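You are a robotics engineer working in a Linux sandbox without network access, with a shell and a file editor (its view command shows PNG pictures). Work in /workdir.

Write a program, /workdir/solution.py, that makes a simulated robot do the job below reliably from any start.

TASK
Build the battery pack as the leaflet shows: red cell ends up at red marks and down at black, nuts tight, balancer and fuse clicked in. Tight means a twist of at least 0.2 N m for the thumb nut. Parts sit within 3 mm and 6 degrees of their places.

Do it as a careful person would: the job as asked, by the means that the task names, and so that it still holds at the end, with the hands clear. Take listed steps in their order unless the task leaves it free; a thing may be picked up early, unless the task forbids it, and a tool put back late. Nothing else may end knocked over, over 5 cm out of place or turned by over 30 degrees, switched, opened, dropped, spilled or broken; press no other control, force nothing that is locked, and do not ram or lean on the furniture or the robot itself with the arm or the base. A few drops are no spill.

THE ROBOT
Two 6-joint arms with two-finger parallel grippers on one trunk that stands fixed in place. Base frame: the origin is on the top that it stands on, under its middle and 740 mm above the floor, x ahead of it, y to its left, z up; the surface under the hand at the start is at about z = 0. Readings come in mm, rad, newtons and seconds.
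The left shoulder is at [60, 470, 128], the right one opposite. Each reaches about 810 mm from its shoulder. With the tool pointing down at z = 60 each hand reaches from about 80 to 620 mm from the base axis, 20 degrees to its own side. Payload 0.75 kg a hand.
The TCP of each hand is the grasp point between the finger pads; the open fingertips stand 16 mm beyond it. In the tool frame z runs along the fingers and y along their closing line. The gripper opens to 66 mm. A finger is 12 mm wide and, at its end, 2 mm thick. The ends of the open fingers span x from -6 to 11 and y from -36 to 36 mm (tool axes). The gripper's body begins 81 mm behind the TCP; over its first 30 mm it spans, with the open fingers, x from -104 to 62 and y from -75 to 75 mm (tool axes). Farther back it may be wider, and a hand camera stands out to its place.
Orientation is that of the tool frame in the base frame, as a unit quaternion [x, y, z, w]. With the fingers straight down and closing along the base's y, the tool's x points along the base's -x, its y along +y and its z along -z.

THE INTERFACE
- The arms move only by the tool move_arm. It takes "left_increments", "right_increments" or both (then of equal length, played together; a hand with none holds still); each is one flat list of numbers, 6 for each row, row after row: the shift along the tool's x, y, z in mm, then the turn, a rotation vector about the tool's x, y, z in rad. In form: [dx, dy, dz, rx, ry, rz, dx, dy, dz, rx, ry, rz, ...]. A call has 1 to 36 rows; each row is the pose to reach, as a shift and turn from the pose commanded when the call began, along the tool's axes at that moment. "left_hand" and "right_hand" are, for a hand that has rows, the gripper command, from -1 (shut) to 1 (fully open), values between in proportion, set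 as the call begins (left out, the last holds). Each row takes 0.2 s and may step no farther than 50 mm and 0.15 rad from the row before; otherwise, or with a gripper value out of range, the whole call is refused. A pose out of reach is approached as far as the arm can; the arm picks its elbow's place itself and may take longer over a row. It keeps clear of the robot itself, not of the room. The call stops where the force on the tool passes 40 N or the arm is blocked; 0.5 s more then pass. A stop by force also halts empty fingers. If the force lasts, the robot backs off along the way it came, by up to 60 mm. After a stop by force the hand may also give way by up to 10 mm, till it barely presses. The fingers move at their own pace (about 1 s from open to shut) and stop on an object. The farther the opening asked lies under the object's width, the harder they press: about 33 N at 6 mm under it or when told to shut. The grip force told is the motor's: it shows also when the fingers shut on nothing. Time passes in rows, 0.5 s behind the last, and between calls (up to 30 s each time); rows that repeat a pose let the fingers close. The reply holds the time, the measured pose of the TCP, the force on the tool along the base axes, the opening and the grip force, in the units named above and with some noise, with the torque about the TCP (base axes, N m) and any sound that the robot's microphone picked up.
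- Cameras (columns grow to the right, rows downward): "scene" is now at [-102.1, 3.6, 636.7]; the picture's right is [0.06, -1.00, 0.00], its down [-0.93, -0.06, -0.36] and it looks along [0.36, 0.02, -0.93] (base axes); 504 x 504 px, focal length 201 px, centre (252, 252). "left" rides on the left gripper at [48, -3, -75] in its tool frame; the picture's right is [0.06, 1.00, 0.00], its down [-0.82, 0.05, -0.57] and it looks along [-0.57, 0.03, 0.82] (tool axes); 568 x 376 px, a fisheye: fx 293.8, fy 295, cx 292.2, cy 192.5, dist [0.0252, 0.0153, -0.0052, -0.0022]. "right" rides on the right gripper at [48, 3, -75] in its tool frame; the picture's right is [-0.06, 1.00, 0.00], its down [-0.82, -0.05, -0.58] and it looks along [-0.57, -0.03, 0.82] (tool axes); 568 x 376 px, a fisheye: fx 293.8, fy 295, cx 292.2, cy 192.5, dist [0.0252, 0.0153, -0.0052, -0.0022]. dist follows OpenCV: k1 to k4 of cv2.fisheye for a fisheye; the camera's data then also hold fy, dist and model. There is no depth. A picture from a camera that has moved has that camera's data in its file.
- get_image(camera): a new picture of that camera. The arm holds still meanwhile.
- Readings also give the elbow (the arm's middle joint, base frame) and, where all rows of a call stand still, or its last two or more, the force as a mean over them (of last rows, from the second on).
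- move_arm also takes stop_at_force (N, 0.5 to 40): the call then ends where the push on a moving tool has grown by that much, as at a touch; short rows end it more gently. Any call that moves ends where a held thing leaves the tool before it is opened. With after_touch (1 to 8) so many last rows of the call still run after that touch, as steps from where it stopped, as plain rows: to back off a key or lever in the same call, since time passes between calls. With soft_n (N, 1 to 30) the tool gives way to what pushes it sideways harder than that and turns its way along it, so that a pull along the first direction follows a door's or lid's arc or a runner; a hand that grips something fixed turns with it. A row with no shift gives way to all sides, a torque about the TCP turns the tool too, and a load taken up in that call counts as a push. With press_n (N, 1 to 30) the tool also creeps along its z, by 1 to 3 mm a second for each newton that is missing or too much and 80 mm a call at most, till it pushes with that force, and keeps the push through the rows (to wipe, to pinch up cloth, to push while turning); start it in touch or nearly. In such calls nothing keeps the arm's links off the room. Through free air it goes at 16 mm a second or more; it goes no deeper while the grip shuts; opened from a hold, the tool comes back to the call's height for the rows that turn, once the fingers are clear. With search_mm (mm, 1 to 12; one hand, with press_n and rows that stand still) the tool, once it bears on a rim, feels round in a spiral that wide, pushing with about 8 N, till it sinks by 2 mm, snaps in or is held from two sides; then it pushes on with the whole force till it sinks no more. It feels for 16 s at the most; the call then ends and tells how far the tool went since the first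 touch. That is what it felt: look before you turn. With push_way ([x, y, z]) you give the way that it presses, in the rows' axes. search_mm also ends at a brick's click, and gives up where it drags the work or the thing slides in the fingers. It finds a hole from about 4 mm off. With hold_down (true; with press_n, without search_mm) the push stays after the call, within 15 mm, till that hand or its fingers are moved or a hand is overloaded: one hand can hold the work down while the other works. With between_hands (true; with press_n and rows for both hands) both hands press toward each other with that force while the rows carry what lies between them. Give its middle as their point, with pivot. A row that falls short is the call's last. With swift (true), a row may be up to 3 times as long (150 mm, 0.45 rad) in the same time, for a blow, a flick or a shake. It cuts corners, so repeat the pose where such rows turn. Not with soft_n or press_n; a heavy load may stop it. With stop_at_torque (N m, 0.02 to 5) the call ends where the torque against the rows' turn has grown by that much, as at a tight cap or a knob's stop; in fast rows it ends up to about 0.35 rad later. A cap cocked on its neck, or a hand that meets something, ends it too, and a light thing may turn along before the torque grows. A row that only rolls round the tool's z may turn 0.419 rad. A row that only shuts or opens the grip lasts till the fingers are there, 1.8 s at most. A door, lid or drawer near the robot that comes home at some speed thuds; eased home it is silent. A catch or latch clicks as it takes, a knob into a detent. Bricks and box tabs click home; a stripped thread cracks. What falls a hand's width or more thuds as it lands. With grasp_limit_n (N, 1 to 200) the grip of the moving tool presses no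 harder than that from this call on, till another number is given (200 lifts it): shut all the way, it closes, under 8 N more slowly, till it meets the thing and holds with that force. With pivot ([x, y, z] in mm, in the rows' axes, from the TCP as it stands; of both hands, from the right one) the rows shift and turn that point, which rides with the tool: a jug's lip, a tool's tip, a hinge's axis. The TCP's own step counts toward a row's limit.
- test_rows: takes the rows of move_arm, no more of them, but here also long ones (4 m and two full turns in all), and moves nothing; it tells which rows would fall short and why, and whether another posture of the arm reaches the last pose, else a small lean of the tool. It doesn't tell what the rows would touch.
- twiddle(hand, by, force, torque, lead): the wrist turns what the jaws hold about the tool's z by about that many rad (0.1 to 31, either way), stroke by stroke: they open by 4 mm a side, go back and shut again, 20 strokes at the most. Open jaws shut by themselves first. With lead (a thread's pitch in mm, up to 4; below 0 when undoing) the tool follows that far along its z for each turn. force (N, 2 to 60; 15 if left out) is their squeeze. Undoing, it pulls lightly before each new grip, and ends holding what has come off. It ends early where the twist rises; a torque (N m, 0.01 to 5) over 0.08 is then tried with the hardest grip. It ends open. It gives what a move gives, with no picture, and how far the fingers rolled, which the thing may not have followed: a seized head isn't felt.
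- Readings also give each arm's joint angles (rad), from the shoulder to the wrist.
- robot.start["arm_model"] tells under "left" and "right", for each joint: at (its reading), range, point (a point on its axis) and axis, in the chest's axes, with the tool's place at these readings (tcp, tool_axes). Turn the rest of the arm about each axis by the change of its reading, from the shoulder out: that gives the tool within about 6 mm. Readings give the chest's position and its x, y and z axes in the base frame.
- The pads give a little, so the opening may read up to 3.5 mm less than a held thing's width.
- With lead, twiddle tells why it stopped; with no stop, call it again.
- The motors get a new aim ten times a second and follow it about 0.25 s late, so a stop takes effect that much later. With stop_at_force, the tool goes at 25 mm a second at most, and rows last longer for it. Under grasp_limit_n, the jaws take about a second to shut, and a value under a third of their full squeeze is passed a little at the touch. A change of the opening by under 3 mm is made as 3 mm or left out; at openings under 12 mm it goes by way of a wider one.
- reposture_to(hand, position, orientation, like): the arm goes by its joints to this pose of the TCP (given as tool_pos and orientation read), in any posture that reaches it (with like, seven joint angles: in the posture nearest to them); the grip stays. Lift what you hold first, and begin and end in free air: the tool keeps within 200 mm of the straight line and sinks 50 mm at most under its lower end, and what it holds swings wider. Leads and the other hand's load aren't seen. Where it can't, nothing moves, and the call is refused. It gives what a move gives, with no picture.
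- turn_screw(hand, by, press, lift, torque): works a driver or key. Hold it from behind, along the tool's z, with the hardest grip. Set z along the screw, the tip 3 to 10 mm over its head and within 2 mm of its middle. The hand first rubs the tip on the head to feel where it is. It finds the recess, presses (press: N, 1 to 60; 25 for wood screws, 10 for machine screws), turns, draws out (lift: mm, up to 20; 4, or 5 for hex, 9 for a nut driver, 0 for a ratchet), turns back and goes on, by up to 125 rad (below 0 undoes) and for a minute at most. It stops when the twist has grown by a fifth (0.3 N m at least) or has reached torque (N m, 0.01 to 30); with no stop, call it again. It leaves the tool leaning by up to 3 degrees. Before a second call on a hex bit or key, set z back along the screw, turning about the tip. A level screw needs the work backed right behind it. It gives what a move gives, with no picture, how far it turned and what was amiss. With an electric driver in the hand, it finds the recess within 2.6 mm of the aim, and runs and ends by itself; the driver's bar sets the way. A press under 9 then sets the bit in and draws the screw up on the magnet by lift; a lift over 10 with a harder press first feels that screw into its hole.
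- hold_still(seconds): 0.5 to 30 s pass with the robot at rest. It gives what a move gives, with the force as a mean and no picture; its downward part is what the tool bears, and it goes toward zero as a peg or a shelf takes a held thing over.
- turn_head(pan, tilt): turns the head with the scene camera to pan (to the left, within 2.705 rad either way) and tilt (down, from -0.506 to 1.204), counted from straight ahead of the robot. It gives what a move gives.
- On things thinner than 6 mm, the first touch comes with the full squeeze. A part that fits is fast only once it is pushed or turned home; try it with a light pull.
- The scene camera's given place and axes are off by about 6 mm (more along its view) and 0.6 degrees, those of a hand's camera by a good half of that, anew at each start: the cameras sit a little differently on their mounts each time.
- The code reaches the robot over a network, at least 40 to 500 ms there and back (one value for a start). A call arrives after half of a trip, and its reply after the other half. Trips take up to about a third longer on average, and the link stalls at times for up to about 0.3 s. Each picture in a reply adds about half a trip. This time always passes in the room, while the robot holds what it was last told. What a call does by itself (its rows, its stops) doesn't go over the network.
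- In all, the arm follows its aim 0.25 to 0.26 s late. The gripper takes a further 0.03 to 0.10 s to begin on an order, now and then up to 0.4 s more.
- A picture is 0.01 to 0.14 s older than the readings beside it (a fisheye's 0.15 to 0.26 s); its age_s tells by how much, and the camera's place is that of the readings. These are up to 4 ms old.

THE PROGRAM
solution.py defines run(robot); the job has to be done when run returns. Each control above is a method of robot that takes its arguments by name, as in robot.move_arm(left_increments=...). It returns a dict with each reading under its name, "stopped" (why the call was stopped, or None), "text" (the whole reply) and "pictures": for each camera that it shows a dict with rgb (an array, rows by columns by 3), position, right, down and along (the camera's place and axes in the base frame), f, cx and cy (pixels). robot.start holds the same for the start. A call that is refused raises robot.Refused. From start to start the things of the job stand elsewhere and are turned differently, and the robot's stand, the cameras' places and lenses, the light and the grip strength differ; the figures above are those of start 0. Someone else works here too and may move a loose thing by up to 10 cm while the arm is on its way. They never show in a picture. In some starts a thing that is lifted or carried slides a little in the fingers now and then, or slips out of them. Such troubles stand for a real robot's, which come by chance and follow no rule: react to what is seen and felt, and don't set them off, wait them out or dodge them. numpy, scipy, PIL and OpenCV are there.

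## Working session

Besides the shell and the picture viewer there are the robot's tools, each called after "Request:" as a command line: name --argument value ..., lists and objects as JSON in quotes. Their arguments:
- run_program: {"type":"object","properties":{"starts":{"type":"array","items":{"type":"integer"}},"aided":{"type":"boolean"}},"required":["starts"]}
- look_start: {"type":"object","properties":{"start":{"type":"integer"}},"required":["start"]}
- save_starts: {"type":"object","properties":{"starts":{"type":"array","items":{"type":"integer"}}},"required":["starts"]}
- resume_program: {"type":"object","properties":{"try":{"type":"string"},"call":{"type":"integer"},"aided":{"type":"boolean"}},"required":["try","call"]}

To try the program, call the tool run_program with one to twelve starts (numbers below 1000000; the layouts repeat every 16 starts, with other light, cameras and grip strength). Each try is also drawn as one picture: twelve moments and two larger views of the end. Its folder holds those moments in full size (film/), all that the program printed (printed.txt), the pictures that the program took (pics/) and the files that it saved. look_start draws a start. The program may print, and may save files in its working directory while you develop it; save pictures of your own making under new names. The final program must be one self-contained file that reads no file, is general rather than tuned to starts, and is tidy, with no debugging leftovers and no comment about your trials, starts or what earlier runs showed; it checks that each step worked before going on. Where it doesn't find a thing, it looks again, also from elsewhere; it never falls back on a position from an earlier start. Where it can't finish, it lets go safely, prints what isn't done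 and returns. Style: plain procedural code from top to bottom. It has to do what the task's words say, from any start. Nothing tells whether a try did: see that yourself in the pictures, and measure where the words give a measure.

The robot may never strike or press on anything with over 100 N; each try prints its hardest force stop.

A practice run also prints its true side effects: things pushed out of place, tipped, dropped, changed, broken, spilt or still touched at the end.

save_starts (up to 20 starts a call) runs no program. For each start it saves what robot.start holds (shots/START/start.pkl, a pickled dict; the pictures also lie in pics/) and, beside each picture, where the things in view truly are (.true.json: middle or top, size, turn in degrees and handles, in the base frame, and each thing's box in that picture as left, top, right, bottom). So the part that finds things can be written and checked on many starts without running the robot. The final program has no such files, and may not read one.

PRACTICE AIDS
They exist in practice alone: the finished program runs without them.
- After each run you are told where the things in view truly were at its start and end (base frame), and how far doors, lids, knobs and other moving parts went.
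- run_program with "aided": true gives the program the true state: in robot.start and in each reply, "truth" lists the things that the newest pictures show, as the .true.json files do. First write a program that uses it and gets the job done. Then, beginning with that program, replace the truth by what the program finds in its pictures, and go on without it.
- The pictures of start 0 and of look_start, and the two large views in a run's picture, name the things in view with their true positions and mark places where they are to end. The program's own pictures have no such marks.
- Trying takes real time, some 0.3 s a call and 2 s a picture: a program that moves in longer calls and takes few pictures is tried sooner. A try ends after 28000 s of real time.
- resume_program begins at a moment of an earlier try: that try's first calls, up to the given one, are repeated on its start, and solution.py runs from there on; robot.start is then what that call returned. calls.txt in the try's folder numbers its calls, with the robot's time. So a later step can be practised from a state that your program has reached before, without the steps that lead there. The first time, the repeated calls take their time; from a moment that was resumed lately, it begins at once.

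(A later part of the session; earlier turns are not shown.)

```bash
cd /workdir; cat hooks.py dev1.py; echo ------; cat exp9.py short.py; echo -----; cat mq.sh; echo ----; cat mock.py; echo; cat sh.sh mv.py tv.py
```

```text
# ---- development hooks
import pickle,time,os,sys,traceback,glob
np.set_printoptions(precision=1,suppress=True,linewidth=200)
DEV=SimpleNamespace(calls=0,views=[],log=[],t0=time.time(),truth=None,quiet=False)
def snapshot(): return {k:(dict(v) if isinstance(v,dict) else v.copy() if isinstance(v,np.ndarray) else v) for k,v in vars(S).items() if k not in('robot','reply')}
def mark(tag):
    pickle.dump((DEV.calls,snapshot()),open(f'mark_{tag}.pkl','wb')); print(f'== mark {tag} call {DEV.calls} t={S.reply.get("time_s")} real={time.time()-DEV.t0:.0f}')
def restore(path,robot):
    DEV.calls,st=pickle.load(open(path,'rb')); vars(S).update(st); S.robot=robot; note(robot.start)
def resume(robot):
    """restores the newest mark whose readings match this start; returns its tag"""
    for path in sorted(glob.glob('/workdir/runs/*/mark_*.pkl'),key=os.path.getmtime,reverse=True):
        st=pickle.load(open(path,'rb'))[1]
        if 'read' in st: continue
        S.arm=st['arm']
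        if all(np.linalg.norm(forward(h,st['joints'][h])[0][:3,3]-robot.start[h+'_tool_pos'])<2.5 for h in HANDS):
            print('resumed',path); restore(path,robot); return path.split('mark_')[1][:-4]
    raise RuntimeError('no mark '+str([robot.start[h+'_tool_pos'] for h in HANDS])+str(len(glob.glob('/workdir/runs/*/mark_*.pkl'))))
def six(d): return np.r_[d[:3],d[3:]/DEG]
class Spy:
    def __init__(s,r): s.r=r; s.start=r.start; s.Refused=r.Refused
    def __getattr__(s,n):
        f=getattr(s.r,n)
        def g(**k):
            out=f(**k); DEV.calls+=1
            if out.get('truth'): DEV.truth=out['truth']
            if n!='get_image':
                h='left' if 'left_increments' in k or k.get('hand')=='left' else 'right'
                opts={a:b for a,b in k.items() if not a.endswith('increments')}
                extra=[l for l in out['text'].split('\n') if not l.startswith(('left','right','time','chest','head'))]
                DEV.log.append((DEV.calls,n,k,{a:b for a,b in out.items() if a!='pictures'}))
                print(f"   [{DEV.calls}] {n[:4]} {h[0]} r{len(k.get(h+'_increments',[]))//6} {opts or ''} t={out['time_s']} p={out[h+'_tool_pos']} F={out[h+'_contact_force']} gap={out[h+'_finger_gap']} {out['stopped'] or ''} {' '.join(extra)[:300]}")
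            return out
        return g
_make_view=make_view
def make_view(source,picture):
    v=_make_view(source,picture); v['n']=DEV.calls
    os.makedirs('views',exist_ok=True); v['file']=f'views/{DEV.calls:04d}{source[0]}.pkl'
    pickle.dump((source,picture,snapshot(),DEV.truth),open(v['file'],'wb'))
    return v
_see=see;_fit=fit
def fit(view,name,search=True):
    r=_fit(view,name,search); DEV.share=r[0]; return r
def see(view,name,*a,**k):
    if not view.get('said'): view['said']=1; h=view['camera'][:-7]; h in HANDS and print(f"   <{view['n']}> {h} offsets",S.pose[h]/DEG)
    before=relative(view['camera'],name); t=time.time(); r=_see(view,name,*a,**k)
    d=apart(np.eye(4),inverse(before)@relative(view['camera'],name))
    if r is not None: print(f"   <{view['n']}> {name}: {DEV.share:.2f} {'' if r else 'NOT SEEN'} step {six(d)} ({time.time()-t:.1f}s)")
    else: print(f"   <{view['n']}> {name}: out of sight")
    pickle.dump((dict(S.pose),dict(S.carrier)),open(view['file']+'.after','wb'))
    return r
def guarded(body):
    def run(robot):
        try: body(Spy(robot))
        except Exception: traceback.print_exc(file=sys.stdout)
        finally:
            pickle.dump(DEV.log,open('calls.pkl','wb')); print(' '*1900); print('real',round(time.time()-DEV.t0),'calls',DEV.calls)
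    return run
def tell(kinds):
    out=[]
    for t in DEV.truth or []:
        if t.get('name') in kinds: out.append(f"{t['name'].split()[-1]} {t['centre']} {t['foot_top_z']} {t['yaw']} {t['tilt']}")
    if out: print('  TRUE','; '.join(out).replace('.0',''))
_do_step=do_step
def do_step(kind,seat):
    DEV.step=getattr(DEV,'step',-1)+1
    print('---',DEV.step,kind); _do_step(kind,seat); mark(DEV.step)
    if kind in('nut','tight nuts','balancer','fuse'): tell(('thumb nut','pack base','clamp bar','balancer module','fuse'))
_turn_nut=turn_nut
def turn_nut(hand,nut,angle,pace,twist):
    if pace<0.1: tell(('thumb nut','pack base'))
    r=_turn_nut(hand,nut,angle,pace,twist)
    print(f"TURN {nut} lim {twist:.2f} stop {r} twist {S.reply[hand+'_wrist_torque'][2]-np.mean(S.friction[hand] or [0]):.2f} count {S.pose[nut][2,3]:.2f}"); return r
_seen_height=seen_height
def seen_height(view,nut):
    h=_seen_height(view,nut); print(f'HEIGHT {h} {S.pose[nut][2,3]:.1f}'); return h
_find=find
def find(view,name,*a,**k):
    t=time.time(); r=_find(view,name,*a,**k); print(f"   <{view['n']}> FIND {name} {r} {place(name)[:3,3]} ({time.time()-t:.1f}s)"); return r
_run=run
def body(robot):
    if robot.start['time_s']==0: return _run(robot)
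    global begin,survey,STEPS
    DEV.step=int(resume(robot)); begin=lambda r:None; survey=lambda:None; STEPS=STEPS[DEV.step+1:]
    _run(robot)
run=guarded(body)
------
STEPS=STEPS[-2:]
def inspect(): return []
_lower=lower; DEV.k=0
def lower(hand,name,seat):
    rng=np.random.default_rng(int(abs(S.robot.start['left_tool_pos'][0])*10)+DEV.k); DEV.k+=1
    a=rng.uniform(0,6.3); off=2.0*np.array([np.cos(a),np.sin(a),0]); print('OFFSET',off)
    _lower(hand,name,shifted(seat,off))
_feel=feel_down
def feel_down(hand,force):
    _feel(hand,force); print('FEEL',force,[l for l in S.reply['text'].split('\n') if not l.startswith(('left','right','chest','head'))])
    take_view(hand); tell(('pack base','balancer module','fuse'))
STEPS=STEPS[:1]
-----
export OMP_NUM_THREADS=1
LAST=1 nice -n 19 python3 -u mock.py 3 0 drop:cell:-110:-20:0:5 > /tmp/q1.txt 2>&1
LAST=10 nice -n 19 python3 -u mock.py 4 7 drop:link:20:10:8:25 drop:link:-120:40:0:47 move:parts_tray:60:-70:0:230 > /tmp/q2.txt 2>&1
nice -n 19 python3 -u mock.py 5 14 drop:balancer:-30:10:8:45 drop:fuse:-20:-30:8:50 > /tmp/q3.txt 2>&1
LAST=8 nice -n 19 python3 -u mock.py 6 6 move:frame:-40:70:0:0 move:base:30:-60:0:40 > /tmp/q4.txt 2>&1
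LAST=12 nice -n 19 python3 -u mock.py 7 11 drop:nut:10:20:8:1 > /tmp/q5.txt 2>&1
----
"""kinematic stand-in for the robot: python3 mock.py layout [first_step] [event ...]"""
import sys,os,pickle,copy,time,types,numpy as np,cv2
os.chdir('/workdir')
import t3 as W
from scipy.spatial.transform import Rotation
k=int(sys.argv[1]); first=int(sys.argv[2]); EVENTS=sys.argv[3:]
W.setup(k); WS=W.S; rng=np.random.default_rng(k)
for h in W.HANDS: WS.pose[h]=rng.normal(size=6)*np.array([.3,.4,.5,1.5,1.5,1.5])*W.DEG
for n in W.CELLS: W.carry(n,'cell tray')
for n in W.LINKS+W.NUTS+['balancer','fuse']: W.carry(n,'parts tray')
class Refused(Exception): pass
class Robot:
    Refused=Refused
    def __init__(s):
        s.s0=pickle.load(open(f'shots/{k}/start.pkl','rb')); s.aim=dict(WS.joints); s.t=0; s.held={}; s.rays={}; s.tq={h:0 for h in W.HANDS}; s.z={}
        s.start=dict(s.s0); s.start['pictures']={c:s.render(c) for c in('scene','left','right')}
    def render(s,c):
        p=dict(s.s0['pictures'][c]); T=W.place(c+' camera'); H,Wd=p['rgb'].shape[:2]
        if c not in s.rays: s.rays[c]=W.to_rays(p,np.stack(np.meshgrid(np.arange(Wd),np.arange(H)),-1).reshape(-1,2))
        col=W.cast(W.scenery(),T[:3,3],s.rays[c]@T[:3,:3].T)[1][:,0].reshape(H,Wd,3)
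        im=np.ascontiguousarray(np.clip(col,0,255).astype(np.uint8))
        if c!='scene':
            for side in(1,-1):
                px=W.to_pixels(p,W.apply(W.inverse(WS.pose[c+' camera']),W.finger_outline(side,WS.gap[c])))
                cv2.fillPoly(im,[np.int32(np.r_[px,[[side*2000,2000],[side*2000,px[0,1]]]]*16)],(35,35,35),cv2.LINE_AA,4)
        p['rgb']=cv2.GaussianBlur(im,(0,0),.7); return p
    def reply(s,stopped=None,**more):
        r=dict(stopped=stopped,time_s=round(s.t,1),text='',**more)
        for h in W.HANDS:
            T=W.forward(h,WS.joints[h])[0]; j=np.zeros(7); j[W.JOINTS]=WS.joints[h]
            r.update({h+'_tool_pos':T[:3,3].round(1).tolist(),h+'_orientation':Rotation.from_matrix(T[:3,:3]).as_quat().tolist(),h+'_finger_gap':round(WS.gap[h],1),h+'_joint angles':j.tolist(),
               h+'_contact_force':[0,0,0],h+'_wrist_torque':[0,0,s.tq[h]],h+'_grasp_force':30.*(h in s.held)})
        return r
    def get_image(s,camera): s.t+=1; return dict(pictures={camera:s.render(camera)},stopped=None,text="")
    def release(s,h):
        n=s.held.pop(h,None)
        if n and WS.carrier[n]==h:
            if n in s.held.values(): return W.carry(n,W.other(h))
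            W.carry(n,'base')
            for kind,seat in W.STEPS:
                if kind==W.kind_of(n) and np.linalg.norm((WS.pose[n]-seat)[:3,3])<5: WS.pose[n][:3,3]=seat[:3,3]
    def grip(s,h,gap):
        if gap>WS.gap[h]+1: s.release(h); WS.gap[h]=gap; return
        if h in s.held: return
        T=W.place(h); best=None
        for n in W.THINGS[4:]:
            ds=[min(W.cast([(W.form_of(n),W.place(n))],W.apply(T,(x,-sg*WS.gap[h]/2,z)),sg*T[None,:3,1])[0][0] for x in(-2,0,2,6) for z in(7,9,10.5,12,13.5,15.5)) for sg in(1,-1)]
            if sum(ds)<WS.gap[h]-gap: best=n,ds
        if not best: WS.gap[h]=gap; return
        n,ds=best; WS.gap[h]-=sum(ds)+.8; s.held[h]=n
        if n not in s.z: W.carry(n,h); WS.pose[n][1,3]-=(ds[0]-ds[1])/2
    def move_arm(s,**kw):
        h='left' if 'left_increments' in kw else 'right'; rows=np.array(kw[h+'_increments']).reshape(-1,6); more={}; stopped=None
        if len(rows)>36: raise Refused('rows')
        if h+'_hand' in kw: s.grip(h,(kw[h+'_hand']+1)*33)
        T0=W.forward(h,s.aim[h])[0]; last=np.eye(4); n=s.held.get(h); s.tq[h]=.12; tw=0
        for r in rows:
            M=W.pose(r[:3],r[3:]); d=W.apart(np.eye(4),W.inverse(last)@M); last=M
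            if np.linalg.norm(d[:3])>50 or np.linalg.norm(d[3:])>(.419 if np.linalg.norm(d[3:5])<.01 else .15): raise Refused(f'step {d}')
            s.aim[h]=W.backward(h,T0@M,s.aim[h]); s.t+=.2
            WS.joints[h]=np.clip(WS.joints[h],s.aim[h]-W.DEAD_BAND,s.aim[h]+W.DEAD_BAND)
            if n in W.NUTS and n not in s.z and abs(d[5])>.2 and np.linalg.norm(d[:3])<1: s.z[n]=115; W.put(n,W.flat(W.ROW,108*np.sign(W.relative('base',n)[1,3]),115),'base',0)
            if n in s.z:
                s.z[n]-=d[5]/6.283; WS.pose[n][2,3]=s.z[n]; tw=max(0,(108.8-s.z[n])*1.6); s.tq[h]=.12+tw
                if tw>kw.get('stop_at_torque',9): stopped='torque'; break
            if n in W.HOLDERS and np.linalg.norm(W.relative('base',n)[:3,3]-(W.SOCKET_ROW,55 if n=='balancer' else -55,10))<4 and 'snap'+n not in s.z: more['heard']='snap'; s.z['snap'+n]=1
            for e in list(EVENTS):
                what,name,*a=e.split(':'); name=name.replace('_',' ')
                if what=='drop' and n and W.kind_of(n)==name and W.place(n)[2,3]>50:
                    EVENTS.remove(e); s.held.pop(h); WS.gap[h]=0; rest=W.falls_of(n); rest=rest[int(a[3])%len(rest)]
                    W.put(n,W.shifted(rest,np.r_[W.place(n)[:2,3]+(float(a[0]),float(a[1])),float(a[2])]),None,0); print('EVENT',e,W.place(n)[:3,3]); n=None
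                    stopped=f'stopped in row 1 ({h} hand): the held thing left the tool'; s.aim[h]=WS.joints[h]
                if what=='move' and s.t>float(a[3]) and np.linalg.norm(W.place(h)[:3,3]-W.place(name)[:3,3])<200:
                    EVENTS.remove(e); W.carry(name,None); WS.pose[name]=W.shifted(WS.pose[name],(float(a[0]),float(a[1]),float(a[2]))); print('EVENT',e)
            if stopped: break
        s.t+=.8; return s.reply(stopped,**more)
steps=[]
for kind,seat in W.STEPS[:first]:
    if seat is not None:
        n=W.next_part(kind,seat); seat=W.flat(*seat[:2,3],109) if kind=='nut' else seat; W.put(n,seat,'base',0); WS.built[n]=seat; steps.append((n,seat))
robot=Robot()
for n,_ in steps:
    if n in W.NUTS: robot.z[n]=109.3
import glob
G={'__name__':'sol'}
exec(compile(''.join(open(p).read() for p in sorted(glob.glob('src/[a-y]_*.py')))+open('hooks.py').read()+open('dev1.py').read(),'mocksol','exec'),G)
os.makedirs(f'/tmp/mock{os.getpid()}',exist_ok=True); os.chdir(f'/tmp/mock{os.getpid()}')
if first:
    def survey():
        for h in W.HANDS: G['calibrate'](h,robot.start['pictures'][h])
        for n in W.known(): G['put'](n,WS.pose[n].copy(),WS.carrier[n],G['doubt'](1,.5,.3,.3))
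        G['S'].built=dict(steps)
    G['survey']=survey
G['STEPS']=G['STEPS'][first:int(os.environ.get('LAST',99))]
G['run'](robot)
print({n:W.relative('base',n)[:3,3].round(0).tolist() for n in W.THINGS[4:]})

#!/bin/bash
# sh.sh RUN_startN from to
awk -v a=$2 -v b=${3:-99999} 'match($0,/^ +[[<]([0-9]+)/,m){n=m[1]+0} n>=a&&n<=b' runs/$1/printed.txt | grep -vE 'offsets|out of sight|^ *$' | sed -E "s/TRUE pack base \[([^]]*)\] \[[^]]*\]/B \1/; s/TRUE clamp bar/bar/; s/TRUE thumb nut/nut/g; s/move //; s/\.0([], ;])/\1/g; s/'(left|right)_hand'/h/; s/(\.[0-9]{3})[0-9]+/\1/g; s/ +/ /g; s/\([0-9.]+s\)//; s/'stop_at_torque'/tq/" | cut -c1-${W:-200}
# mv.py out cols scale [raw] [crop=] RUN_start:n ...
from views import *
out,cols,sc=sys.argv[1:4]; sc=float(sc); ims=[]; crop=[list(map(int,a[5:].split(','))) for a in sys.argv if a.startswith('crop=')]
for a in sys.argv[4:]:
    if ':' not in a: continue
    r,ns=a.split(':')
    for n in ns.split(','):
        f,source,pic,v=load('runs/'+r.replace('_','_start'),n)
        if 'before' not in sys.argv: after(f)
        im=cv2.resize(pic['rgb'],None,fx=sc,fy=sc,interpolation=cv2.INTER_CUBIC) if 'raw' in sys.argv else overlay(v,pic['rgb'],sc=sc)
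        if crop: x0,y0,x1,y1=[int(c*sc) for c in crop[0]]; im=im[y0:y1,x0:x1]
        ims.append((f'{r}:{n}',im))
sheet(ims,'v/'+out+'.png',int(cols),1)
# tv.py RUN_start name truthname n,n,n : belief against truth in the base's frame
from views import *
r,name,tn,ns=sys.argv[1:5]
for n in ns.split(','):
    f,source,pic,v=load('runs/'+r.replace('_','_start'),n); after(f)
    tr=pickle.load(open(f,'rb'))[3]; b=[t for t in tr if t['name']=='pack base']
    me=apply(inverse(place('base')),middle_of(name)); out=f"{n} belief {me} tilt {np.degrees(turn_of(relative('base',name)))}"
    if b:
        B=flat(*b[0]['centre'][:2],0,np.radians(b[0]['yaw']+90))
        t=min((t for t in tr if t['name']==tn),key=lambda t:np.linalg.norm(apply(inverse(B),t['centre'])-me),default=None)
        if t: out+=f" true {apply(inverse(B),t['centre'])} yaw {t['yaw']-b[0]['yaw']} tilt {t['tilt']}"
    print(out)
```

```bash
cd /workdir; ls runs | tail -40; ls runs/026_start17 | head -50; cat t12.py; cat t15.py; df -h /workdir | tail -1
```

```text
016_start8
017_start0
017_start1
017_start4
017_start8
018_start1
019_start1
020_start1
021_start1
022_start1
023_start1
024_start16
024_start17
024_start18
024_start19
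024_start20
024_start21
024_start22
024_start23
024_start24
024_start25
024_start26
024_start27
025_start16
026_start16
026_start17
026_start18
026_start19
026_start20
026_start21
026_start22
026_start23
026_start24
026_start25
026_start26
026_start27
027_start18
027_start22
027_start26
027_start27
calls.pkl
calls.txt
film
film.png
mark_0.pkl
mark_1.pkl
mark_10.pkl
mark_11.pkl
mark_12.pkl
mark_13.pkl
mark_14.pkl
mark_15.pkl
mark_2.pkl
mark_3.pkl
mark_4.pkl
mark_5.pkl
mark_6.pkl
mark_7.pkl
mark_8.pkl
mark_9.pkl
pics
printed.txt
solution.py
views
import pickle,glob,re,sys,numpy as np
np.set_printoptions(precision=1,suppress=True)
run=sys.argv[1]
for d in sorted(glob.glob(f'runs/{run}_start*')):
    txt=open(d+'/printed.txt').read()
    for m in re.finditer(r"\[(\d+)\] move (\w) r(\d+) \{'stop_at_torque': 0.45\}.*F=(\[.*?\])",txt):
        n=int(m[1]); fs=sorted(glob.glob(d+'/views/*.pkl'))
        before=[f for f in fs if int(f.split('/')[-1][:4])<n][-1]; after=[f for f in fs if int(f.split('/')[-1][:4])>n][0]
        out=f"{d[-2:]} {n} {m[2]} r{m[3]} {m[4]}"
        for f in (before,after):
            tr=pickle.load(open(f,'rb'))[3]
            b=[t for t in tr if t['name']=='pack base']
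            if not b: out+=' nobase'; continue
            b=b[0]; a=np.radians(b['yaw']+90); R=np.array([[np.cos(a),-np.sin(a)],[np.sin(a),np.cos(a)]])
            for t in tr:
                if t['name']=='thumb nut':
                    p=R.T@(np.array(t['centre'][:2])-b['centre'][:2])
                    if abs(p[1]-(108 if m[2]=='l' else -108))<25 and abs(p[0]-22)<25: out+=f" | {p-(22,108*np.sign(p[1]))} z{t['foot_top_z']} tilt {t['tilt']}"
        print(out)
import re,glob,sys,numpy as np,collections
D=collections.defaultdict(list)
for d in sorted(glob.glob(f'runs/{sys.argv[1]}_start*')):
    step='survey'
    for l in open(d+'/printed.txt'):
        if l.startswith('---'): step=l.split()[2]
        if l.startswith('Setback'): break
        m=re.match(r' +<(\d+)> ([a-z ]+?)( \d)?: ([\d.]+)',l)
        if m: D[m[2],step].append((float(m[4]),d.split('start')[1]+':'+m[1]))
for k in sorted(D):
    v=sorted(D[k]); print(k,len(v),'med',v[len(v)//2][0],' '.join(f'{a}@{b}' for a,b in v[:3] if a<0.62))
/dev/vda        252G  5.6G   76G   7% /
```

```bash
cd /workdir; grep -n -E '^(---|== mark)' runs/026_start17/printed.txt | tail -14; n=$(grep -E '^== mark 10' runs/026_start17/printed.txt | awk '{print $5}'); W=170 ./sh.sh 026_start17 $n | head -190
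```

```text
398:--- 9 link
439:== mark 9 call 245 t=531.0 real=1230
440:--- 10 bar
489:== mark 10 call 275 t=584.2 real=1328
490:--- 11 nut
644:== mark 11 call 356 t=749.2 real=1725
646:--- 12 nut
760:== mark 12 call 422 t=882.5 real=2023
762:--- 13 tight nuts
1121:== mark 13 call 594 t=1177.7 real=2753
1123:--- 14 balancer
1171:== mark 14 call 621 t=1234.0 real=2877
1173:--- 15 fuse
1222:== mark 15 call 649 t=1291.3 real=3021
 <275> base: 0.94 step [-0.4 0.4 0.2 0.1 0. 0.1] 
 <275> bar: 0.99 step [-0.1 -0.3 -0.3 -0.4 0. 0.3] 
== mark 10 call 275 t=584.2 real=1328
--- 11 nut
 [276] r r21 {h: 0.266} t=592.2 p=[272.2, -240, 83.5] F=[-0.2, 0.9, 3.1] gap=41.7 
 <277> parts tray: 0.96 step [-3.9 1.2 -0.4 0.4 0.2 -0.5] 
 <277> nut 1: 0.69 step [ 0.3 0.1 0. -0.1 0.3 9.1] 
 [278] r r4 t=595 p=[267.6, -243.1, 43.5] F=[0.8, -0.4, 3.6] gap=41.7 
 <279> parts tray: 0.94 step [-0.2 -0. 0.1 0.1 -0.1 -0. ] 
 <279> nut 1: 0.81 step [-0. 0. 0.3 0. -0.1 -0.9] 
 [280] r r2 t=597.5 p=[267.7, -244.1, 41.4] F=[-1.7, -1.7, 2.3] gap=41.7 
 [281] r r4 t=599.1 p=[268.9, -242.4, 28.2] F=[1.3, 0.1, 3.8] gap=41.7 
 [282] r r2 {h: -1.0} t=600.8 p=[268.4, -242.8, 27.2] F=[2.1, 2, 4.3] gap=24.5 
 [283] r r5 t=602.6 p=[267.7, -242.2, 53.7] F=[0.8, -1, -5.5] gap=24.5 
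 [284] r r20 t=607.9 p=[214.7, 42.6, 155.3] F=[-5.5, -16.5, -4.7] gap=24.5 
 <285> base: 0.87 step [ 2.4 1.4 0. 0.2 -0.1 0.2] 
 <285> bar: 0.98 step [-0.7 -0.1 -0.8 0.3 -0.4 -0. ] 
 <285> nut 1: 0.81 step [ 0.2 0.1 -1.3 -0.7 0.5 -0. ] 
 [286] r r3 t=611.7 p=[220.4, 39.2, 132.9] F=[4.7, 15.3, 0.2] gap=24.5 
 <287> base: 0.89 step [ 0.1 0.4 0.1 0.1 0.1 -0.1] 
 <287> bar: 0.99 step [ 0.1 -0.2 -0.1 0.1 -0. -0. ] 
 <287> nut 1: 0.56 step [-0.1 -0. 0.2 -0.1 -0. 0. ] 
 [288] r r2 t=614.2 p=[218, 41.8, 136.1] F=[6.3, 17.5, 1.6] gap=24.5 
 [289] r r2 t=615.4 p=[217.9, 41.5, 136.2] F=[3.6, 9, -1.1] gap=24.5 
 [290] r r4 t=617.1 p=[218.1, 41.3, 133.6] F=[0.5, 0.9, 2] gap=24.5 
 [291] r r3 t=618.5 p=[219.8, 41.3, 131] F=[0.2, 1.5, 2.7] gap=24.5 
 <292> base: 0.83 step [ 0.2 0. 0. 0. -0. -0. ] 
 <292> bar: 0.99 step [-0. -0. 0. 0. -0. 0.] 
 <292> nut 1: 0.53 NOT SEEN step [ 0. 0. 0. 0. -0. -0.] 
 <292> nut 1: 0.54 step [-0.2 -0. 0.2 0.1 0.4 0. ] 
 [293] r r2 {h: 0.045} t=622.2 p=[219.1, 41.2, 129.4] F=[-1.7, -4.5, 0.6] gap=34.5 
 [294] r r5 t=624 p=[219.7, 41.5, 178.2] F=[-5.8, -16.6, -6] gap=34.5 
 <295> base: 0.89 step [-0.6 -0.4 -0.2 -0.1 0. 0.1] 
 <295> bar: 0.99 step [ 0. -0.2 0.4 -0. -0. 0. ] 
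 <295> nut 1: 0.52 step [ 0.3 -0.2 -2. -0.5 0.9 -0. ] 
 [296] r r20 t=631 p=[228.3, -376.2, 195.4] F=[3.9, 4.9, 3.2] gap=34.5 
 [297] l r17 {h: 0.266} t=635.4 p=[228, 37.4, 178.5] F=[-0.8, 4.5, -0.6] gap=41.8 
 <298> base: 0.97 step [ 0.5 -2.8 -0.6 -0.7 -0.2 -0.1] 
 <298> frame: 0.60 step [ 0.1 -0. -0.1 0. 0.2 0. ] 
 <298> bar: 0.83 step [ 0.2 -0.5 -0.5 0.2 0.2 -0.3] 
 <298> nut 1: 0.60 step [-0.6 -0.5 0.6 0.2 -0.3 0.1] 
 [299] l r4 t=639 p=[226.5, 38.5, 145.9] F=[4.1, -11.9, 1.9] gap=41.8 
 <300> base: 0.93 step [-0.1 0.5 0.2 0.1 -0. 0.1] 
 <300> frame: 0.61 step [ 0.2 -0. -0. 0. 0.1 -0.1] 
 <300> bar: 0.75 step [ 0.1 -0.2 -0.5 0.1 -0.1 -0.1] 
 <300> nut 1: 0.55 step [-0.2 -0. -0.1 0.3 0. 0. ] 
 [301] l r2 t=641.5 p=[224.2, 37.6, 145.6] F=[-2.5, 11.4, -2] gap=41.8 
 [302] l r4 t=643.2 p=[223.9, 37, 128.7] F=[0.1, -1.8, 4.1] gap=41.8 
 [303] l r2 {h: -1.0} t=644.8 p=[224.3, 36.7, 128.3] F=[0.9, -2.3, 5.7] gap=24.5 
 [304] l r5 t=646.7 p=[224.1, 38, 151.8] F=[0.2, -0.3, -5.7] gap=24.5 
 [305] l r11 t=650 p=[292.1, 193.8, 167.2] F=[5.4, -9.1, 2.2] gap=24.5 
 <306> base: 0.89 step [-0.2 0.6 -0.4 0.2 0. 0.1] 
 <306> frame: 0.62 step [-0. 0.2 0.1 -0.1 0. 0. ] 
 <306> bar: 0.88 step [-0.1 0.4 0. -0.1 -0.3 -0.1] 
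 <306> nut 1: 0.86 step [ 0. -0.2 -1.1 1.5 -0.7 0. ] 
 [307] l r4 t=654.1 p=[292.5, 193.4, 145.5] F=[0.2, -1.1, 3.2] gap=24.5 
 <308> base: 0.92 step [-0.4 -0.3 0.4 0. -0. -0.1] 
 <308> frame: 0.81 step [ 0.1 -0. 0.1 0. 0.1 -0. ] 
 <308> bar: 0.78 step [-0. -0. 0. 0. -0. -0.] 
 <308> nut 1: 0.88 step [-0. -0.1 -0.1 -0.1 -0.1 -0. ] 
 [309] l r2 t=656.5 p=[291.4, 193.1, 145.2] F=[5, -6.5, -0.5] gap=24.5 
 [310] l r2 t=657.8 p=[290.4, 192.8, 144.8] F=[6.9, -7.4, 1.2] gap=24.5 
 [311] l r2 t=659 p=[290.6, 193.7, 144.8] F=[3.7, -4.5, -0.6] gap=24.5 
 [312] l r4 t=660.6 p=[290.6, 194.1, 138.2] F=[0.2, -0.9, 3.6] gap=24.5 
 [313] l r2 t=661.9 p=[290.6, 193.5, 135.3] F=[-0.2, -1.6, 3.2] gap=24.5 
 <314> base: 0.95 step [-0. -0.3 0. -0. 0. 0.1] 
 <314> frame: 0.87 step [-0.1 0. -0. -0. 0.1 0. ] 
 <314> bar: 0.68 step [-0. 0. -0.1 -0. 0. -0. ] 
 <314> nut 1: 0.84 step [-0.1 -0.5 0. -0.4 0.1 -0. ] 
 [315] l r10 {tq: 0.45} t=666.1 p=[289.4, 195, 133.7] F=[-1.7, 0.7, 3.7] gap=24.3 
TURN nut 1 lim 0.45 stop False twist 0.12 count 114.56
 [316] l r2 {h: 0.272} t=667.5 p=[290.3, 194.5, 133.9] F=[-0.4, -1.1, 1.9] gap=42.3 
 [317] l r2 {h: 0.272} t=668.7 p=[290.3, 194.6, 133.8] F=[-0.9, -0.4, 1.5] gap=42.3 
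 [318] l r14 t=672.4 p=[291, 195.4, 132.4] F=[-1.9, 3, -0.4] gap=42.3 
 <319> base: 0.89 step [-2.1 1.2 0.2 -0. 0.3 -0.3] 
 <319> frame: 0.96 step [-0.4 -0.1 0.4 -0. -0.6 -0. ] 
 <319> bar: 0.63 step [ 0.3 0.4 -0.6 -0.2 0.3 0.1] 
HEIGHT 113 114.6
 [320] l r2 t=675.1 p=[289.7, 195.8, 135.9] F=[-3.9, 7.6, -2.5] gap=42.3 
 [321] l r1 t=676.2 p=[289.7, 195.7, 136.3] F=[-3.8, 6.5, -2] gap=42.3 
 [322] l r2 {h: -1.0} t=677.8 p=[289.9, 195.7, 136.3] F=[-4.3, 6.8, 0.3] gap=24.8 
 [323] l r14 {tq: 0.15} t=681.5 p=[288.9, 195.2, 135.7] F=[-1.1, 0.1, 1.1] gap=24.8 
TURN nut 1 lim 0.15 stop False twist 0.04 count 113.67
 [324] l r2 {h: 0.272} t=682.9 p=[289.7, 194, 135.6] F=[-0.6, 1.2, -0.2] gap=41.8 
 [325] l r14 t=686.6 p=[289.6, 193.2, 135.7] F=[-1.4, 0.5, -0.8] gap=41.8 
 <326> base: 0.88 step [-0.1 -0. 0. 0. 0. 0. ] 
 <326> frame: 0.96 step [-0. 0. 0. -0. -0.2 0. ] 
 <326> bar: 0.66 step [ 0.1 0. -0.1 -0. 0.1 0. ] 
HEIGHT 113.25 113.7
 [327] l r1 t=688.4 p=[289.7, 193.2, 135.8] F=[-0.9, 0.1, -1.1] gap=41.8 
 [328] l r2 {h: -1.0} t=690.1 p=[290.4, 193.9, 135.9] F=[-1.7, 1.9, -0.6] gap=24.7 
 [329] l r14 {tq: 0.15} t=694.1 p=[290.5, 194, 135.6] F=[-1.4, 1, 0.5] gap=24.5 
TURN nut 1 lim 0.15 stop False twist -0.01 count 112.79
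 [330] l r2 {h: 0.272} t=695.6 p=[290.5, 193.9, 135.6] F=[-1.1, 1.6, -0.9] gap=41.5 
 [331] l r14 t=699.2 p=[290.5, 193.9, 135.8] F=[-2.7, 4.5, -1.5] gap=41.5 
 <332> base: 0.92 step [-0.2 0. 0.1 0. 0. -0. ] 
 <332> frame: 0.95 step [-0. 0. 0. 0. -0.2 0. ] 
 <332> bar: 0.62 step [ 0. 0. 0.1 -0. 0.1 0. ] 
HEIGHT 113 112.8
 [333] l r1 t=701.2 p=[290.5, 193.8, 136] F=[-3.1, 5, -2.2] gap=41.5 
 [334] l r2 {h: -1.0} t=702.8 p=[290.4, 193.7, 136] F=[-0.9, 1.9, -0.2] gap=24.5 
 [335] l r14 {tq: 0.15} t=706.5 p=[290.6, 194, 135.5] F=[-0.1, -1.3, 1] gap=24.3 
TURN nut 1 lim 0.15 stop False twist 0.02 count 111.90
 [336] l r2 {h: 0.272} t=708.1 p=[290.6, 193.9, 135.5] F=[-1.8, 1.6, -2] gap=42.3 
 [337] l r14 t=711.8 p=[290.4, 193.7, 135.7] F=[-1.4, 2.2, -1] gap=42.3 
 <338> base: 0.90 step [ 0.1 0.1 0. 0. -0. 0. ] 
 <338> frame: 0.95 step [-0. 0. 0. 0. -0.1 0. ] 
 <338> bar: 0.62 step [ 0. 0. 0.1 -0. 0.1 0. ] 
HEIGHT 112.25 111.9
 [339] l r1 t=713.7 p=[290.4, 193.7, 135.8] F=[-1.6, 1.1, -0.7] gap=42.3 
 [340] l r2 {h: -1.0} t=715.3 p=[290.3, 193.7, 135.9] F=[-0.8, 2.3, 0.3] gap=24.8 
 [341] l r14 {tq: 0.15} t=720.2 p=[290.6, 193.9, 135.3] F=[0.1, 0.9, -0.1] gap=24.8 
TURN nut 1 lim 0.15 stop False twist 0.05 count 111.02
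 [342] l r2 {h: 0.272} t=721.6 p=[290.3, 194.3, 135.4] F=[-1.6, 2.1, -2.8] gap=41.8 
 [343] l r14 t=725.3 p=[290.3, 193.5, 135.7] F=[1.5, -1.7, 0.3] gap=41.8 
 <344> base: 0.91 step [-0.1 0. 0. 0. 0. -0. ] 
 <344> frame: 0.95 step [-0. -0. 0. 0. -0.1 0. ] 
 <344> bar: 0.63 step [ 0. 0. 0.1 -0. 0.1 -0. ] 
HEIGHT 111 111.0
 [345] l r2 t=727.4 p=[290.6, 195, 134.7] F=[4.9, -7.5, 1.5] gap=41.8 
 [346] l r1 t=728.5 p=[290.3, 195.7, 134.9] F=[5.4, -7.7, 0.6] gap=41.8 
 [347] l r2 {h: -1.0} t=730.1 p=[289.7, 196.4, 134.8] F=[2.4, -4.1, -0.9] gap=24.3 
 [348] l r14 {tq: 0.15} t=733.7 p=[287.4, 196.4, 134.4] F=[1.7, -4.1, 0] gap=24.3 
TURN nut 1 lim 0.15 stop False twist 0.03 count 110.14
 [349] l r2 {h: 0.272} t=735.2 p=[288.8, 197.2, 134.4] F=[1.2, -3.2, -1] gap=42.3 
 [350] l r14 t=739 p=[289.7, 196.7, 134.9] F=[2.4, -3.4, -0.8] gap=42.3 
 <351> base: 0.89 step [-0.8 0.2 -0.2 0.1 0.2 0.1] 
 <351> frame: 0.50 step [ 0.1 -0. 0.1 -0. 0.1 -0. ] 
 <351> bar: 0.16 NOT SEEN step [-0. 0. 0. -0. -0. -0.] 
HEIGHT 111.5 110.1
 [352] l r1 t=740.9 p=[290.6, 197.1, 135] F=[1, -2.7, -1.2] gap=42.3 
 [353] l r2 {h: -1.0} t=742.5 p=[288.7, 196.3, 134.9] F=[0.4, -2.7, 1] gap=24.8 
 [354] l r12 {tq: 0.15} t=745.9 p=[288.1, 195.1, 134.8] F=[2.4, -6.4, 0.1] gap=24.7 
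TURN nut 1 lim 0.15 stop False twist 0.08 count 109.40
 [355] l r2 {h: 0.272} t=747.4 p=[288.4, 196.3, 134.6] F=[1.1, -2.3, -1.8] gap=41.7 
 [356] l r5 t=749.2 p=[289.7, 196.8, 179.8] F=[-0.4, -0.4, -6.1] gap=41.7 
== mark 11 call 356 t=749.2 real=1725
 TRUE base [224, 103, 58] [0, 116] -113 0; bar [244, 95, 104] [99, 109] -113 0; nut [286, 194, 116] [109, 123] 103 0; nut [251, -299, 15] [8, 22] -72 0; module [223, -135
--- 12 nut
 [357] l r30 t=756.8 p=[227.7, 387.4, 201.8] F=[4.4, -3.7, 2.5] gap=41.7 
 [358] r r14 {h: 0.266} t=760.5 p=[253, -298.1, 82.1] F=[1.4, -1, 3.1] gap=41.5 
 <359> parts tray: 1.00 step [-2.2 0.4 0. 0.1 0.5 -0.4] 
 <359> nut 2: 0.70 step [ 0. 0.4 0.2 -0. -0.2 -2.3] 
 [360] r r4 t=763.5 p=[250, -294.5, 45.2] F=[1.1, -0.3, 3.1] gap=41.5 
 <361> parts tray: 1.00 step [-0.1 0.1 0.1 0.1 -0. -0. ] 
 <361> nut 2: 0.85 step [ 0.4 -0. -0.7 0. -0. -9.7] 
 [362] r r3 t=766 p=[250.7, -298.1, 42.7] F=[-0.4, 0.3, 1.6] gap=41.5 
 [363] r r4 t=767.7 p=[249.8, -296.9, 27.6] F=[0.5, -0.9, 3.7] gap=41.5 
 [364] r r2 {h: -1.0} t=769.3 p=[249, -296, 26.6] F=[-0.4, -0.7, 4.1] gap=24.8 
 [365] r r5 t=771.2 p=[247.8, -294.9, 53.2] F=[0.3, -0.8, -4.8] gap=24.8 
 [366] r r18 t=776.1 p=[197.9, -2.6, 157.5] F=[-4, -12.6, -4.1] gap=24.8 
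 <367> base: 0.87 step [ 0.6 2.3 1.3 0.3 -0.3 0.4] 
 <367> frame: 0.70 step [ 0.2 0.2 0.1 -0.1 0.1 0. ] 
 <367> bar: 0.86 step [-0.6 -0. 0.3 0. -0.4 0.1] 
 <367> nut 2: 0.84 step [-0.1 -0.1 -0.5 -0.3 1.6 -0. ] 
 [368] r r3 t=780.1 p=[200.3, -3.6, 142.6] F=[3.7, 13.4, 1.1] gap=24.8 
 <369> base: 0.74 step [-0.1 0. -0.2 -0. 0. 0. ] 
 <369> frame: 0.55 step [-0. 0. -0. -0. -0. -0.] 
 <369> bar: 0.85 step [ 0.3 -0.1 -0.1 0. 0.1 -0. ] 
 <369> nut 2: 0.90 step [ 0. 0. 0. -0. -0. 0.] 
 [370] r r2 t=782.7 p=[197.6, -3, 141.8] F=[4.4, 14.2, 0.2] gap=24.8 
 [371] r r2 t=783.9 p=[198.7, -2.6, 143.2] F=[0.7, 3.5, -3.8] gap=24.8 
 [372] r r4 t=785.6 p=[199.9, -1.9, 138.2] F=[-3.1, -8.5, -1] gap=24.8 
 [373] r r3 t=787 p=[199.2, -3.9, 135.1] F=[-0.3, 1.6, 3.2] gap=24.8 
 <374> base: 0.65 step [ 0.3 -0.1 -0. -0. -0. -0. ] 
 <374> frame: 0.43 NOT SEEN step [-0. 0. -0. -0. 0. -0.] 
 <374> bar: 0.91 step [-0. -0.1 -0.1 0. 0. -0. ] 
 <374> nut 2: 0.87 step [ 0.1 0.1 -0.1 -0.1 -0.1 0.1] 
 [375] r r10 {tq: 0.45} t=791.3 p=[199, -4.5, 132.2] F=[-1, -0.7, 0.4] gap=24.7 
TURN nut 2 lim 0.45 stop False twist 0.08 count 114.57
 [376] r r2 {h: 0.272} t=792.7 p=[199, -4.7, 132.1] F=[-1.5, -2.3, -0.8] gap=41.7 
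 [377] r r2 {h: 0.272} t=793.9 p=[199.1, -4.8, 132.1] F=[-0.9, -2.3, -0.1] gap=41.7 
 [378] r r14 t=797.7 p=[199.9, -5.3, 132.5] F=[-1.2, -2.8, 1.1] gap=41.7 
 <379> base: 0.81 step [-1.2 -2.7 -2.1 -0.5 0.6 -0. ] 
 <379> bar: 0.85 step [-0.3 -0.3 0.9 0.2 -0.4 -0.1] 
HEIGHT 115.5 114.6
 [380] r r2 t=800.7 p=[198.2, -4.5, 138.5] F=[-3.8, -12, -1.8] gap=41.7 
 [381] r r2 t=802 p=[199.6, -4.8, 137.5] F=[-2.3, -12.1, -2.2] gap=41.7 
 [382] r r2 t=803.3 p=[198.6, -3.6, 136.3] F=[-2.7, -11.6, -2.1] gap=41.7 
 [383] r r1 t=804.4 p=[196.7, -2.6, 136.7] F=[-3.4, -11.8, -3.1] gap=41.7 
 [384] r r2 {h: -1.0} t=806.1 p=[198.8, -2.6, 136.7] F=[-0.3, -5, 1] gap=24.7 
 [385] r r14 {tq: 0.15} t=809.7 p=[198.4, -2.6, 136] F=[-0.6, -6.6, -0.9] gap=24.3 
TURN nut 2 lim 0.15 stop False twist 0.01 count 113.69
 [386] r r2 {h: 0.272} t=811.3 p=[198.4, -2.4, 136] F=[-3.2, -8.7, -2.4] gap=42.3 
 [387] r r14 t=815 p=[196.9, -1.8, 135.5] F=[-1, -4.9, -1.2] gap=42.3 
 <388> base: 0.83 step [ 0.4 0.7 0.4 0.1 -0. -0.1] 
 <388> bar: 0.81 step [ 0.1 -0.2 0. 0.1 0. -0.1] 
HEIGHT 113.75 113.7
 [389] r r2 t=817 p=[199.9, -3.5, 133.6] F=[3.9, 13.5, 0.5] gap=42.3 
 [390] r r1 t=818 p=[200.2, -4, 133.7] F=[4.6, 12.7, 0.6] gap=42.3 
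```

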